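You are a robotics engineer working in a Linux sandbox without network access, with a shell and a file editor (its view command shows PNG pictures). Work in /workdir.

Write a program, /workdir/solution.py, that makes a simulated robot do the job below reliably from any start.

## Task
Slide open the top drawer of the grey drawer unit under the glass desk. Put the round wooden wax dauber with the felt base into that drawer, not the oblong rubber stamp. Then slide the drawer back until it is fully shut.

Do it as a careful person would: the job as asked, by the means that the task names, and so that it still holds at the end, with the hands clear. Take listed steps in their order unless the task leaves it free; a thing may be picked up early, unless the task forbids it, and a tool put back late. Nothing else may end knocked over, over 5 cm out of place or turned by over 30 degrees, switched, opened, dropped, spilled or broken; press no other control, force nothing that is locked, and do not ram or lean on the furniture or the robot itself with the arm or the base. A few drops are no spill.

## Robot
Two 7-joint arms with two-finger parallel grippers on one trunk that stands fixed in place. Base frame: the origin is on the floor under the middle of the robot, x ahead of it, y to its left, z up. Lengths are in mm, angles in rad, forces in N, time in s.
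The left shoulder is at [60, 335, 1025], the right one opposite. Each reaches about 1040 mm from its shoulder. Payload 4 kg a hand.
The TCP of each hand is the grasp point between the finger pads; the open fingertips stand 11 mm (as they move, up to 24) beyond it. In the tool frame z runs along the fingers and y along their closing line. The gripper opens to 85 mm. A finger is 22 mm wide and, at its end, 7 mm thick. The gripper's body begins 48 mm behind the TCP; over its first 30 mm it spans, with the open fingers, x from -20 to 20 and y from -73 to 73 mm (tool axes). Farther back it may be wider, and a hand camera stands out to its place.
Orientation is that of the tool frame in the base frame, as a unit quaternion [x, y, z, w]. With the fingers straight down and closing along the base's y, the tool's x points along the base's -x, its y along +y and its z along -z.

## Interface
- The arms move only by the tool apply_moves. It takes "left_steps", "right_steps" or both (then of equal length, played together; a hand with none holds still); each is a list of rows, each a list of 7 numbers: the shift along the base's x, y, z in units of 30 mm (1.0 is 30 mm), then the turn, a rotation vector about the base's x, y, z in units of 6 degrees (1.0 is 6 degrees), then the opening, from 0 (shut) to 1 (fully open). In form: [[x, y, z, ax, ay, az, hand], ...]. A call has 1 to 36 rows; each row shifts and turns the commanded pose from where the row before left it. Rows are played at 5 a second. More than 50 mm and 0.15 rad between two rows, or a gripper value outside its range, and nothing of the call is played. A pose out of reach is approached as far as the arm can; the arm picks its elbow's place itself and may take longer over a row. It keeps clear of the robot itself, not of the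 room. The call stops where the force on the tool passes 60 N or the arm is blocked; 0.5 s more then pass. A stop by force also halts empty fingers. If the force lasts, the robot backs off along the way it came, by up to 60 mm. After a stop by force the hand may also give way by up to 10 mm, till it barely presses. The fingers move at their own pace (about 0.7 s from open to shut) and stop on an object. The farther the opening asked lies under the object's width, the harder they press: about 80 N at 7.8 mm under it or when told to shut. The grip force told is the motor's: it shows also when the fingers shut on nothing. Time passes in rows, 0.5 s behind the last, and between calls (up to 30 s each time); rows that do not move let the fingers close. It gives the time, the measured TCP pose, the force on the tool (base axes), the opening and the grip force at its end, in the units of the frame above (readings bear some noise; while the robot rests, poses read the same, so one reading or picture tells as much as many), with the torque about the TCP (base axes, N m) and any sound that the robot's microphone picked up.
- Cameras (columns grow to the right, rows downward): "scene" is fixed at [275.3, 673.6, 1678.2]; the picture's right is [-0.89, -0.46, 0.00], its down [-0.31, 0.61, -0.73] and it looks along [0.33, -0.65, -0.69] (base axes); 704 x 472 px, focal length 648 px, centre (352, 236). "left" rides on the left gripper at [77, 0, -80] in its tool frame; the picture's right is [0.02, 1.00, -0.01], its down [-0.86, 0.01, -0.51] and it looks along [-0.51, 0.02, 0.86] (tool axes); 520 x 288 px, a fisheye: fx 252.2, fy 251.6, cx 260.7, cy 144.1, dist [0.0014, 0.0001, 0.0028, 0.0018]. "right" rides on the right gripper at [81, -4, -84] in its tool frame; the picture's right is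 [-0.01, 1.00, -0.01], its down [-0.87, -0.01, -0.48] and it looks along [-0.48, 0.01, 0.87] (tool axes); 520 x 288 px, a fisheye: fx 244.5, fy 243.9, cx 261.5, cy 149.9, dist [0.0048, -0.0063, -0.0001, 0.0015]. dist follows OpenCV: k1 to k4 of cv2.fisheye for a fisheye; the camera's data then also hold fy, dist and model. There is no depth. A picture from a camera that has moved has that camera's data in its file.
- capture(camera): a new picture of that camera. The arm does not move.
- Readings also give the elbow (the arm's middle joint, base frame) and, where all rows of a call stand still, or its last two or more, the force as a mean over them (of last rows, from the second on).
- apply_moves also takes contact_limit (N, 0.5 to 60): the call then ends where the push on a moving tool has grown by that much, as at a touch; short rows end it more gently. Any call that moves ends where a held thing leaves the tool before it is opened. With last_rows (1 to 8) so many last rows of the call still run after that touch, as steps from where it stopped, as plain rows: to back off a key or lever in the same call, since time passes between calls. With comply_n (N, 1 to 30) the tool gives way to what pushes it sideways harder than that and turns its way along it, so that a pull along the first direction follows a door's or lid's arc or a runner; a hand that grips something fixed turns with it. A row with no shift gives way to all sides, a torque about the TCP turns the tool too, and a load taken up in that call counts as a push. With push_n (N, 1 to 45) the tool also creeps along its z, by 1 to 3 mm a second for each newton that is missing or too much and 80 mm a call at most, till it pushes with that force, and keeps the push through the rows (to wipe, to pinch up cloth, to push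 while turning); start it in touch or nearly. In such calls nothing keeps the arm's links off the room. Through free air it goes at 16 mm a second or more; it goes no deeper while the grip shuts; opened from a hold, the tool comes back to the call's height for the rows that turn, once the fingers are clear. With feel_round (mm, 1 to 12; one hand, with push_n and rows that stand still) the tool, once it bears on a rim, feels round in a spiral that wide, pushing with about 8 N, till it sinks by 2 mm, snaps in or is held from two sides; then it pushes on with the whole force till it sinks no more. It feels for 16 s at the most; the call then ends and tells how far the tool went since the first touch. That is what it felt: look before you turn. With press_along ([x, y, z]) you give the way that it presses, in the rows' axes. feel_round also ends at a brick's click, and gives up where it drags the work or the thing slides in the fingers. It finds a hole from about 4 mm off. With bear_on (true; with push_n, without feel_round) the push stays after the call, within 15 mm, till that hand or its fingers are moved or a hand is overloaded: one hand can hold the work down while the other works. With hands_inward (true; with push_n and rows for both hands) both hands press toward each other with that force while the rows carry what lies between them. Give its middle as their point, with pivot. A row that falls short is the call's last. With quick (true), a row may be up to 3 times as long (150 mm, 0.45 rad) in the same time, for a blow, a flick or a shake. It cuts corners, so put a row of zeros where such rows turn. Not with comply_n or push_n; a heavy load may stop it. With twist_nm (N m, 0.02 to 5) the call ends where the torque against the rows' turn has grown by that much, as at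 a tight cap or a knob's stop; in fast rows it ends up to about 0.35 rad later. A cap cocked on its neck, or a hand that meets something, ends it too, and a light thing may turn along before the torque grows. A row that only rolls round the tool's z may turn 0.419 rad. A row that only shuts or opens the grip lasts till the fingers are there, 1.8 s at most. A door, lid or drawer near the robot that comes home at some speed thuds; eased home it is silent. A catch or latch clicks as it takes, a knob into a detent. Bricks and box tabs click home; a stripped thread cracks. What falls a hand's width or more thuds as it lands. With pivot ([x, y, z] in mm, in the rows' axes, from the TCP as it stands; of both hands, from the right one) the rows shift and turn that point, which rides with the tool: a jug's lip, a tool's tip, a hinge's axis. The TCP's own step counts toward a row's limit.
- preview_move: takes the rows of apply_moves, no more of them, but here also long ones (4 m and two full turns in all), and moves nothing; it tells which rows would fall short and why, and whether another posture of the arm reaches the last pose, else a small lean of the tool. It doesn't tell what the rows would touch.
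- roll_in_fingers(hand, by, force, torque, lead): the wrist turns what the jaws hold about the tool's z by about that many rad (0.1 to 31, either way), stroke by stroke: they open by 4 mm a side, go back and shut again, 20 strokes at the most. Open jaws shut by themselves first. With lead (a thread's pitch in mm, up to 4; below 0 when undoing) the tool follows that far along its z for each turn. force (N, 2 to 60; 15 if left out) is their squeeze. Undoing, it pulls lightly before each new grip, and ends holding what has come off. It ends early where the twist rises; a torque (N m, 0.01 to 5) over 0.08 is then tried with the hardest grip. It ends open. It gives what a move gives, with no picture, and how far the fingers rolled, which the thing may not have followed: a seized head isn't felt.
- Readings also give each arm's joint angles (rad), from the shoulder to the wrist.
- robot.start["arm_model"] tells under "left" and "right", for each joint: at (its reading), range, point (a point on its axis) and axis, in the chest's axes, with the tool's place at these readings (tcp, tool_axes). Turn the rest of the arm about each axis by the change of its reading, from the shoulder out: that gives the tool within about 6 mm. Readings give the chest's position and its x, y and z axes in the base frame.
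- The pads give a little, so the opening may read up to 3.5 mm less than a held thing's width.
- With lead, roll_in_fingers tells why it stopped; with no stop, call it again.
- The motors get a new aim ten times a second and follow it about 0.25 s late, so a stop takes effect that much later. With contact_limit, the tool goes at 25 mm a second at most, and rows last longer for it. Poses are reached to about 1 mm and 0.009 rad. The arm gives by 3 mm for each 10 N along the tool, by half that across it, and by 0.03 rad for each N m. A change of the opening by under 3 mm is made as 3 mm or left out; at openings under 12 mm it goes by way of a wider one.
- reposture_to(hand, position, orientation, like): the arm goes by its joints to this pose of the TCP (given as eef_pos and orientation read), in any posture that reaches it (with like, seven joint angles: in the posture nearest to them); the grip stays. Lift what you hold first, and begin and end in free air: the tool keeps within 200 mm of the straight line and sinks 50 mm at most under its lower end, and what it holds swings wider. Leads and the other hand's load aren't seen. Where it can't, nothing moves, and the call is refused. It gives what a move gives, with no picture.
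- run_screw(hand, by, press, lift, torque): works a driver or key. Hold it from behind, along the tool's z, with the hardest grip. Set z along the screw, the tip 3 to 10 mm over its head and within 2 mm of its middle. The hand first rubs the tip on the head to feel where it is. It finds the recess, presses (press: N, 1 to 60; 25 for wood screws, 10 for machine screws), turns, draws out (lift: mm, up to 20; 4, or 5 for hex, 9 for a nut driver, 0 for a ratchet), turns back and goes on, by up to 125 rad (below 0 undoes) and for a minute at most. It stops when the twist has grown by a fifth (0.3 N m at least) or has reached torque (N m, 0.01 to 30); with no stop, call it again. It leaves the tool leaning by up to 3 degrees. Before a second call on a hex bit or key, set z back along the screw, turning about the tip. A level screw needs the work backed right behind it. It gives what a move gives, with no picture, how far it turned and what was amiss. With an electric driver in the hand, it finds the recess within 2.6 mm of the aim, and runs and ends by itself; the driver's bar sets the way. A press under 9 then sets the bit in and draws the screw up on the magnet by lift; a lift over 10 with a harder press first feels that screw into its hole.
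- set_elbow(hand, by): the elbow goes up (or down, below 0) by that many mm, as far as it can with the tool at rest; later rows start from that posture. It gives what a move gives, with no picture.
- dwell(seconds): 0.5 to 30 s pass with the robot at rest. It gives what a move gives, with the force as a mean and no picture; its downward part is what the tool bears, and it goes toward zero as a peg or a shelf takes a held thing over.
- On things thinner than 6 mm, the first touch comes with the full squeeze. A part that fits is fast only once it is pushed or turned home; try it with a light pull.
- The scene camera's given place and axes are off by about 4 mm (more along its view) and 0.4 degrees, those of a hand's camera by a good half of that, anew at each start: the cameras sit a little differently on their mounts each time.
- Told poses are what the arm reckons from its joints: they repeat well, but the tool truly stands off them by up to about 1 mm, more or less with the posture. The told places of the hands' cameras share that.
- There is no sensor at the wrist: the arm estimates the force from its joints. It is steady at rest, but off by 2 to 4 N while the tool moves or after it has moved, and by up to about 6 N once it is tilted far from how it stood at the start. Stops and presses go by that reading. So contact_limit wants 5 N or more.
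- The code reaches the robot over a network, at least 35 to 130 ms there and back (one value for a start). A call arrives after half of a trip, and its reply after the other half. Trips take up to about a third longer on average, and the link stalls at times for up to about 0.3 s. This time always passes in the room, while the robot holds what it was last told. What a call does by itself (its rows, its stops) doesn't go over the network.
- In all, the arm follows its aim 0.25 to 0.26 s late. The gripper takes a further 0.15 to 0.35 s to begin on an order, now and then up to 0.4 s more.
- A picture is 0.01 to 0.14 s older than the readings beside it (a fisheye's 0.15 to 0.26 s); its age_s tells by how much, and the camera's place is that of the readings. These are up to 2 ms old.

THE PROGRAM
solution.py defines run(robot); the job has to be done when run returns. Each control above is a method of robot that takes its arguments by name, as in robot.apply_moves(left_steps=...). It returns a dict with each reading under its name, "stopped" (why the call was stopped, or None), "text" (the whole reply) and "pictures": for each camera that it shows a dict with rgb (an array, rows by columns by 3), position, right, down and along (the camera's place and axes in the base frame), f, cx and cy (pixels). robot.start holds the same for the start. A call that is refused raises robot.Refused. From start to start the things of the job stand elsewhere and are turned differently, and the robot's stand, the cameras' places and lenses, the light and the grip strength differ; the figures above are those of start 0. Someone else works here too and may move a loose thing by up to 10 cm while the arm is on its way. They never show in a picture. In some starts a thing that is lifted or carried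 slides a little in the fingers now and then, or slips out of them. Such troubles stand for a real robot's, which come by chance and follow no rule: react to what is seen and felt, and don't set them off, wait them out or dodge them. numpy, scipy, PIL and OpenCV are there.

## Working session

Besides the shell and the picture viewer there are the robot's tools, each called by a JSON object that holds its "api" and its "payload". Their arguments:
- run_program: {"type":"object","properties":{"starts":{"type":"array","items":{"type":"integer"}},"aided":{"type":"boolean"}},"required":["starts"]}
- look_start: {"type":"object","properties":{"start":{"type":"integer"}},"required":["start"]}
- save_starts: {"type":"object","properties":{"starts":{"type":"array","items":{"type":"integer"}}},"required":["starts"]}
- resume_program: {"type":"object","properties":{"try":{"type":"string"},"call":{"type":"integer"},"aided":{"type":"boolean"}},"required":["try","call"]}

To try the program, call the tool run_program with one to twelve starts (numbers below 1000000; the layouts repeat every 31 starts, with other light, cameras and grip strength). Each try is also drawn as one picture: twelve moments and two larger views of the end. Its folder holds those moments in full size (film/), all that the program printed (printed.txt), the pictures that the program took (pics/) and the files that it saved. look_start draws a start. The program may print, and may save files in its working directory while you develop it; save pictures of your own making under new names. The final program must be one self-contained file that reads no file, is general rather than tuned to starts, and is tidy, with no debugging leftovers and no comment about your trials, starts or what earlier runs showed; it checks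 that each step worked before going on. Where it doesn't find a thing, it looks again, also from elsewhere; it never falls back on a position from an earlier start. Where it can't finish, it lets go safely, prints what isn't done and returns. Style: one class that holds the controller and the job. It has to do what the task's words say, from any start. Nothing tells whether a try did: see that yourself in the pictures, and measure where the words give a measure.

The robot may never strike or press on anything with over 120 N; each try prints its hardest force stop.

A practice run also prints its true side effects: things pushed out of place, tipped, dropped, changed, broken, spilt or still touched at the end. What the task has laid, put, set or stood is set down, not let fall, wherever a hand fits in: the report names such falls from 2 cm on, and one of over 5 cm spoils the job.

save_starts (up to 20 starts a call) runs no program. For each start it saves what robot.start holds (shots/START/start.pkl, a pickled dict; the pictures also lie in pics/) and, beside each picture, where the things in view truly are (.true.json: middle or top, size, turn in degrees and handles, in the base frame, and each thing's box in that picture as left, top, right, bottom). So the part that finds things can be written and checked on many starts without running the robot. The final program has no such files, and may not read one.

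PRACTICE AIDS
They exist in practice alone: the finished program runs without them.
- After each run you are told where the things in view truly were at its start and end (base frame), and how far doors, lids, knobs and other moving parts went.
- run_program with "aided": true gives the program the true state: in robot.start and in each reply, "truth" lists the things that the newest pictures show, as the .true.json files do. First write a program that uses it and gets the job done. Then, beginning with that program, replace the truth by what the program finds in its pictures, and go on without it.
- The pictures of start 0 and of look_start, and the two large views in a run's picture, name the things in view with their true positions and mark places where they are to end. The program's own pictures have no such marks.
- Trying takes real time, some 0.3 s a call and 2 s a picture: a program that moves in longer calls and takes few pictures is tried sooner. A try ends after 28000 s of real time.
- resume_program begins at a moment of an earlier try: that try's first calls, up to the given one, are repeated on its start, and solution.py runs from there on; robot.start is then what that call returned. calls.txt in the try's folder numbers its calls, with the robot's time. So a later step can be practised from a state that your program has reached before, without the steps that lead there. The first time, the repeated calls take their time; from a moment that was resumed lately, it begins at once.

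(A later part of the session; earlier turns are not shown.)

```bash
cd /workdir && sed -n '1150,1361p' solution.py
```

```text
            return None
        grasps, traits = np.arange(1500) % len(joints), self.random.uniform(size=(1500, 12))
        for spread in (0.25, 0.2, 0.15, 0.12, 0.09, 0.06, 0.04, 0):
            places, tools = self.draft_routes(angles[grasps], traits)
            merit, room = self.rate_routes(hand, joints[grasps], places, tools)
            merit -= self.grasp_faults(tools[:, 0])
            order = np.argsort(-merit)
            best, parents = order[0], np.resize(order[:30], 300)
            plan = Transfer(merit[best], room[best], hand, joints[grasps[[best]]], places[best], tools[best])
            grasps, traits = grasps[parents], traits[parents]
            traits[30:] = np.clip(traits[30:] + self.random.normal(0, spread, (270, 12)), 0, 1)
            grasps[210:] = self.random.integers(len(joints), size=90)
        return plan

    def choose_transfer(self):
        """Plans with both hands; the widest allowances count as long as they leave a way."""
        for allowance, least in ((1, 5), (1, 0), (0.6, 0), (0.6, -5), (0.3, -5), (0.3, -12)):
            self.map_clutter(self.survey, allowance)
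            plans = [self.plan_transfer(hand, least) for hand in HANDS]
            plans = [plan for plan in plans if plan and plan.room >= least]
            if plans:
                return max(plans, key=lambda plan: plan.merit)
        raise self.Stuck("there is no free way from the dauber to the drawer")

    def take_dauber(self, plan):
        """Closes in on the dauber, looking at it on the way, and grips it; tells whether it is held."""
        hand, tool = plan.hand, plan.tools[0]
        hover = self.pose(hand)[0]
        way = self.unit(plan.places[0] - hover)
        self.grip(hand, self.grasp_opening())
        for gap in (45, 0, None):
            seen = self.fit_dauber([self.capture(hand)], self.dauber.middle, self.desk_z, self.dauber.axis[2] < 0.9)
            if seen.match < 0.7 or np.linalg.norm(seen.middle - self.dauber.middle) > (12 if gap is None else 20):
                break
            if gap is None:
                if 0.6 * self.dauber.radius < self.grip(hand, 0) < self.grasp_opening() - 8:
                    return True
                self.grip(hand, self.grasp_opening())
                break
            self.dauber = self.dauber._replace(middle=seen.middle)
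            if self.glide(hand, self.grasp_point(tool) - gap * way, tool, 5, contact_limit=10):
                break
        self.glide(hand, hover, tool, 15)
        return False

    def holds(self, hand):
        return self.width(hand) > 0.5 * self.dauber.radius

    def carry(self, plan, trail):
        """Takes the held dauber to just above the drawer's floor, adding the poses that it passes to the
        trail; tells whether it arrived."""
        hand, places = plan.hand, plan.places.copy()
        places[1] += self.pose(hand)[0] - places[0]
        places[-1] += 35 * UP
        for place, tool, step in zip(places[1:], plan.tools[1:], (12, 18, 18, 18, 18)):
            stopped = self.glide(hand, place, tool, step)
            if stopped or not self.holds(hand) or np.linalg.norm(self.pose(hand)[0] - place) > 25:
                return False
            trail.append(self.pose(hand))
        return True

    def set_down(self, hand, depth):
        """Lowers the hand by up to that much until its load is borne; tells whether that was felt."""
        goal = self.pose(hand)[0] - depth * UP
        for _ in range(4):
            before = self.pose(hand)[0]
            stopped = self.glide(hand, goal, step=2.5, contact_limit=6)
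            if not stopped or not self.holds(hand):
                return False
            if before[2] - self.pose(hand)[0][2] < 3:
                return True
        return False

    def put_back(self, hand, trail):
        """Returns the held dauber along its trail and leaves it where it was taken from."""
        (place, tool), *way = trail
        for pose in [*reversed(way), (place + 15 * UP, tool)]:
            self.glide(hand, *pose, 12)
        self.set_down(hand, self.pose(hand)[0][2] - place[2] + 10)
        self.grip(hand, self.grasp_opening())
        self.glide(hand, self.pose(hand)[0] - HOVER * tool[:, 2], step=10)

    def let_go(self, hand):
        """Opens the fingers and draws them straight up, out of the drawer if they are in it."""
        self.grip(hand, self.grasp_opening())
        place = self.pose(hand)[0]
        self.glide(hand, place + 30 * UP, step=10)
        if place[2] < self.desk_z - 30:
            self.glide(hand, place + (self.desk_z - place[2]) * UP)

    def fell_into_drawer(self):
        """Looks into the drawer's corners from above and from the front; tells whether the dauber is there."""
        floor, views = FLOOR_LEVEL * self.handle_z, self.look_into_drawer()
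        for b, a in itertools.product((90, -90), (-90, 70 - self.pulled)):
            views += self.look(self.handle_hands(), (40 - self.pulled, b, floor + 330), (a, b / 2, floor))
        if views and self.newly_covered(views) > 500:
            return True
        return bool(views and self.find_dauber(views, (60 - self.pulled, -190), (120, 190), floor, 0.78))

    # ------------------------------------------------------------------ the job

    def get_bearings(self):
        """Finds the drawer unit and the desk top, and then the top handle exactly."""
        turns = [25, -50, 25]
        while not self.find_handles(self.overview):
            if not turns:
                raise self.Stuck("the drawer unit isn't to be seen")
            turn = Rotation.from_euler("z", turns.pop(), degrees=True).as_matrix()
            for hand in HANDS:
                place, tool = self.pose(hand)
                self.glide(hand, place + [-20, 40 * np.sign(self.arms[hand]["shoulder"][1]), 20], turn @ tool)
            self.overview += [self.capture(camera) for camera in ("scene", *HANDS)]
        self.desk_z, self.desk_edge = 1.56 * self.handle_z, -70.0
        self.overview += self.look_down(50, 150)
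        for b in (420, 0, 280):
            self.overview += self.look_down(50, b)
            if self.measure_desk(self.overview):
                return self.locate_handle()
        raise self.Stuck("the desk top isn't to be seen")

    def locate_handle(self):
        """Measures the top handle from close by, from above and from the front."""
        close, rolls = [], (-90, 90, 180)
        for b in (0, 60, -60, 0):
            close += self.look(self.handle_hands(), (-250, b, self.handle_z + 230), (-25, 0, self.handle_z), rolls)
            close += self.look(self.handle_hands(), (-215, b, self.handle_z), (0, 0, self.handle_z - 15), rolls)
            if self.measure_handles(close) and self.measure_desk(self.overview):
                return
            self.pulled = 0.0
            self.find_handles(self.overview + close)
            self.measure_desk(self.overview)
        raise self.Stuck("the top drawer's handle isn't to be made out")

    def open_drawer(self):
        goal = OPEN_REACH - self.desk_edge
        for _ in range(5):
            self.stroke(goal)
            if self.pulled > 0.9 * goal:
                break
            if self.pulled < 25:
                self.locate_handle()
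        self.drawer_view = self.find_drawer()
        if self.pulled < 0.7 * goal:
            raise self.Stuck("the drawer doesn't come out far enough")
        self.spots = self.bare_spots(self.drawer_view)

    def transfer_dauber(self):
        """One go at taking the surveyed dauber into the drawer: "stowed", "missed" or "lost"."""
        self.stand_clear()
        plan = self.choose_transfer()
        hand = plan.hand
        if not (self.travel(hand, plan.joints) and self.take_dauber(plan)):
            return "missed"
        trail = [self.pose(hand)]
        borne = self.carry(plan, trail) and self.set_down(hand, 75)
        if not borne:
            self.grip(hand, 0)
            if self.holds(hand):
                self.put_back(hand, trail)
                return "lost"
        place = self.pose(hand)[0]
        self.let_go(hand)
        views = self.look_into_drawer() if borne else []
        floor = self.desk_z + place[2] - trail[0][0][2]
        return "stowed" if views and self.find_dauber_near(views, place, 60, 0.6, floor) else "lost"

    def stow_dauber(self):
        outcomes = []
        while len(outcomes) < 8:
            if not self.survey_desk(FRONT_STATIONS):
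                if "lost" in outcomes and self.fell_into_drawer():
                    return
                if not (self.survey_desk(OTHER_STATIONS) or self.survey_desk(FRONT_STATIONS + OTHER_STATIONS[:2])):
                    raise self.Stuck("the dauber isn't to be seen")
            outcomes.append(self.transfer_dauber())
            if outcomes[-1] == "stowed":
                return
        raise self.Stuck("the dauber can't be kept in the fingers")

    def shut_drawer(self):
        for _ in range(6):
            if self.stroke(0):
                self.find_drawer()
                if self.pulled < 10:
                    return
        raise self.Stuck("the drawer doesn't go home")

    def stand_clear(self):
        for hand in HANDS:
            self.park(hand)

    def attempt(self, step, otherwise_left):
        try:
            step()
        except (self.Stuck, self.robot.Refused) as trouble:
            print(f"Not done: {otherwise_left} ({trouble}).")
            return False
        return True

    def run(self):
        everything = "opening the drawer, putting the dauber into it and shutting it"
        if not self.attempt(self.get_bearings, everything):
            return
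        if self.attempt(self.open_drawer, "opening the drawer and putting the dauber into it"):
            self.attempt(self.stow_dauber, "putting the dauber into the drawer")
        if self.pulled > 2:
            self.attempt(self.shut_drawer, "shutting the drawer")
        self.attempt(self.stand_clear, "drawing the arms back")


def run(robot):
    DauberJob(robot).run()
```

```bash
cd /workdir && ls runs/025_start62025/pics/*.png | xargs -n1 basename | tr '\n' ' '; echo; sed -n '913,1002p' solution.py
```

```text
000_left.png 000_right.png 000_scene.png 007_left.png 011_left.png 018_right.png 022_right.png 049_left.png 053_left.png 055_left.png 058_left.png 063_left.png 067_left.png 072_left.png 081_left.png 084_left.png 087_left.png 089_left.png 092_left.png 095_left.png 099_left.png 102_left.png 113_left.png 115_left.png 118_left.png 134_left.png 172_left.png 
    def plan_stroke(self, hand, goal):
        """The roomiest way to hold the handle while the drawer slides to the goal:
        its clearance, the postures to begin from and the tool's axes."""
        pitch, roll, slant = np.array(list(itertools.product(range(25, 61, 5), (-90, 90), range(-30, 31, 10)))).T
        tools = self.tool_axes(self.heading, pitch, roll) @ Rotation.from_euler("y", slant, degrees=True).as_matrix()
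        here, there = self.to_base([(-self.pulled, 0, self.handle_z), (-goal, 0, self.handle_z)])
        fingers = tools[:, :, 2]
        joints, index = self.postures(hand, here - HANDLE_STANDOFF * fingers, tools, range(-60, 61, 20))
        if not len(joints):
            return -np.inf, None, None
        route = np.stack([here + 0 * fingers, there + 0 * fingers, there - HANDLE_RELEASE * fingers], 1)
        paths, able = self.follow(hand, joints, route[index], np.repeat(tools[index, None], 3, 1))
        pulled, self.pulled = self.pulled, min(self.pulled, goal)
        room = np.where(able, self.clearance(hand, paths, HANDLE_OPENING, fingers=False).min(1), -np.inf)
        self.pulled = pulled
        merit = (np.minimum(room, 28) + 20 * np.minimum(self.joint_margin(hand, paths).min(1), 0.5)
                 - 0.15 * np.abs(slant[index]) - 2 * np.linalg.norm(joints - self.joints(hand), axis=1))
        best = np.argmax(merit)
        return room[best], joints[[best]], tools[index[best]]

    def take_handle(self, hand, tool):
        """Grips the middle of the top handle; tells whether the bar is between the fingers."""
        self.grip(hand, HANDLE_OPENING)
        bar, fingers = self.to_base((-self.pulled, 0, self.handle_z)), tool[:, 2]
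        if self.glide(hand, bar - 4 * fingers, tool, 4, contact_limit=10):
            self.glide(hand, self.pose(hand)[0] - 7 * fingers, tool, 4)
        if 6 < self.grip(hand, 0, comply_n=8) < 20:
            return True
        self.release_handle(hand)
        return False

    def release_handle(self, hand):
        self.grip(hand, HANDLE_OPENING)
        place, tool = self.pose(hand)
        self.glide(hand, place - HANDLE_RELEASE * tool[:, 2], step=12)
        self.grip(hand, FULL_OPENING)

    def draw(self, hand, goal, step, **options):
        """Moves the held handle along the runners, softly at both ends, and keeps count of the travel."""
        before, way = self.pose(hand)[0], self.axes[:, 0] if self.runners is None else self.runners
        count = int(abs(self.pulled - goal) / step) + 4
        pace = np.minimum(np.minimum(np.arange(count), np.arange(count)[::-1]) + 1, 5)
        rows = np.outer(pace / pace.sum() * (self.pulled - goal) / 30, np.r_[way, 0, 0, 0])
        stopped = self.play(hand, rows, **options)
        moved = (self.pose(hand)[0] - before) * [1, 1, 0]
        self.pulled -= moved @ way
        if moved @ way < -150 and self.width(hand) > 6:
            self.runners = self.unit(-moved)
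        return stopped

    def ease_home(self, hand):
        """Presses the held drawer against its stop, harder only until its catch has clicked;
        tells whether that stop was felt where the drawer is shut."""
        for push in (16, 24, 36, 48):
            before = self.pulled
            self.draw(hand, min(self.pulled, 0) - 20, 1.5, contact_limit=push)
            if self.pulled < 10 and "click" in str(self.state["heard"]):
                self.draw(hand, self.pulled - 12, 1.5, contact_limit=14)
                return True
            if self.width(hand) < 6:
                return False
            if before - self.pulled < 1.5 and self.pulled < (2 if push < 48 else 10):
                return True
        return False

    def stroke(self, goal):
        """Takes the handle and slides the drawer as far toward the goal as one hold allows;
        tells whether it got there."""
        for hand, least, part in itertools.product(self.handle_hands(), (12, 4), (1, 0.92, 0.7, 0.5, 0.3)):
            self.park(self.other(hand))
            stop = self.pulled + part * (goal - self.pulled)
            if part < 1 and min(abs(stop - self.pulled), stop) < 40:
                continue
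            room, joints, tool = self.plan_stroke(hand, stop)
            if room > least and self.travel(hand, joints):
                break
        else:
            return False
        if not self.take_handle(hand, tool):
            self.find_drawer()
            return False
        if max(self.pulled, stop) > 18:
            self.draw(hand, max(stop, 18), 12, comply_n=7)
        held = self.width(hand) > 6
        done = held and part == 1 and (self.ease_home(hand) if goal == 0 else self.pulled > goal - 15)
        self.release_handle(hand)
        if not held:
            self.find_drawer()
        return done
```

View /workdir/runs/025_start62025/film.png

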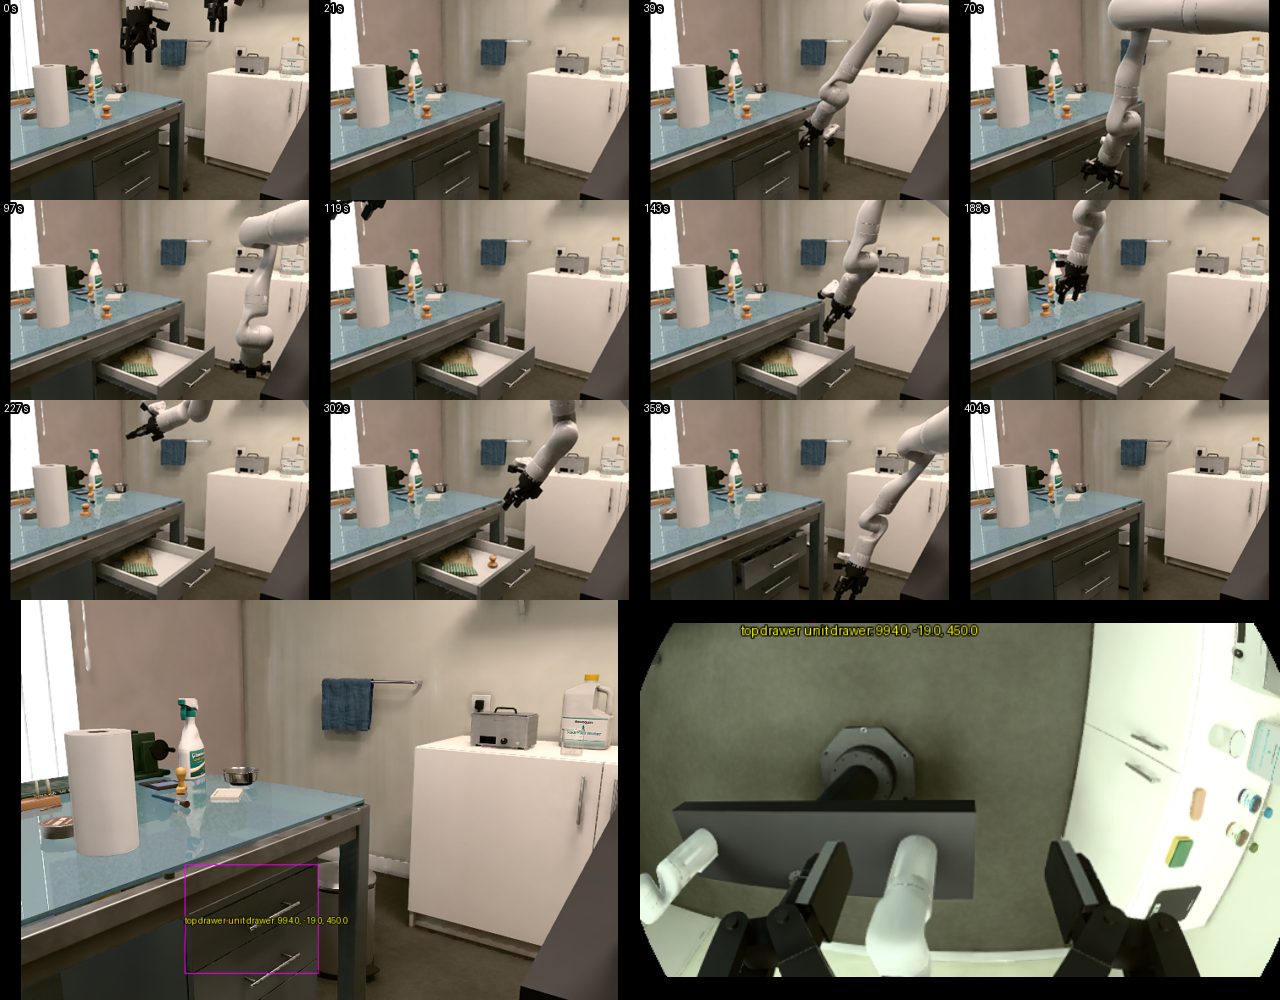

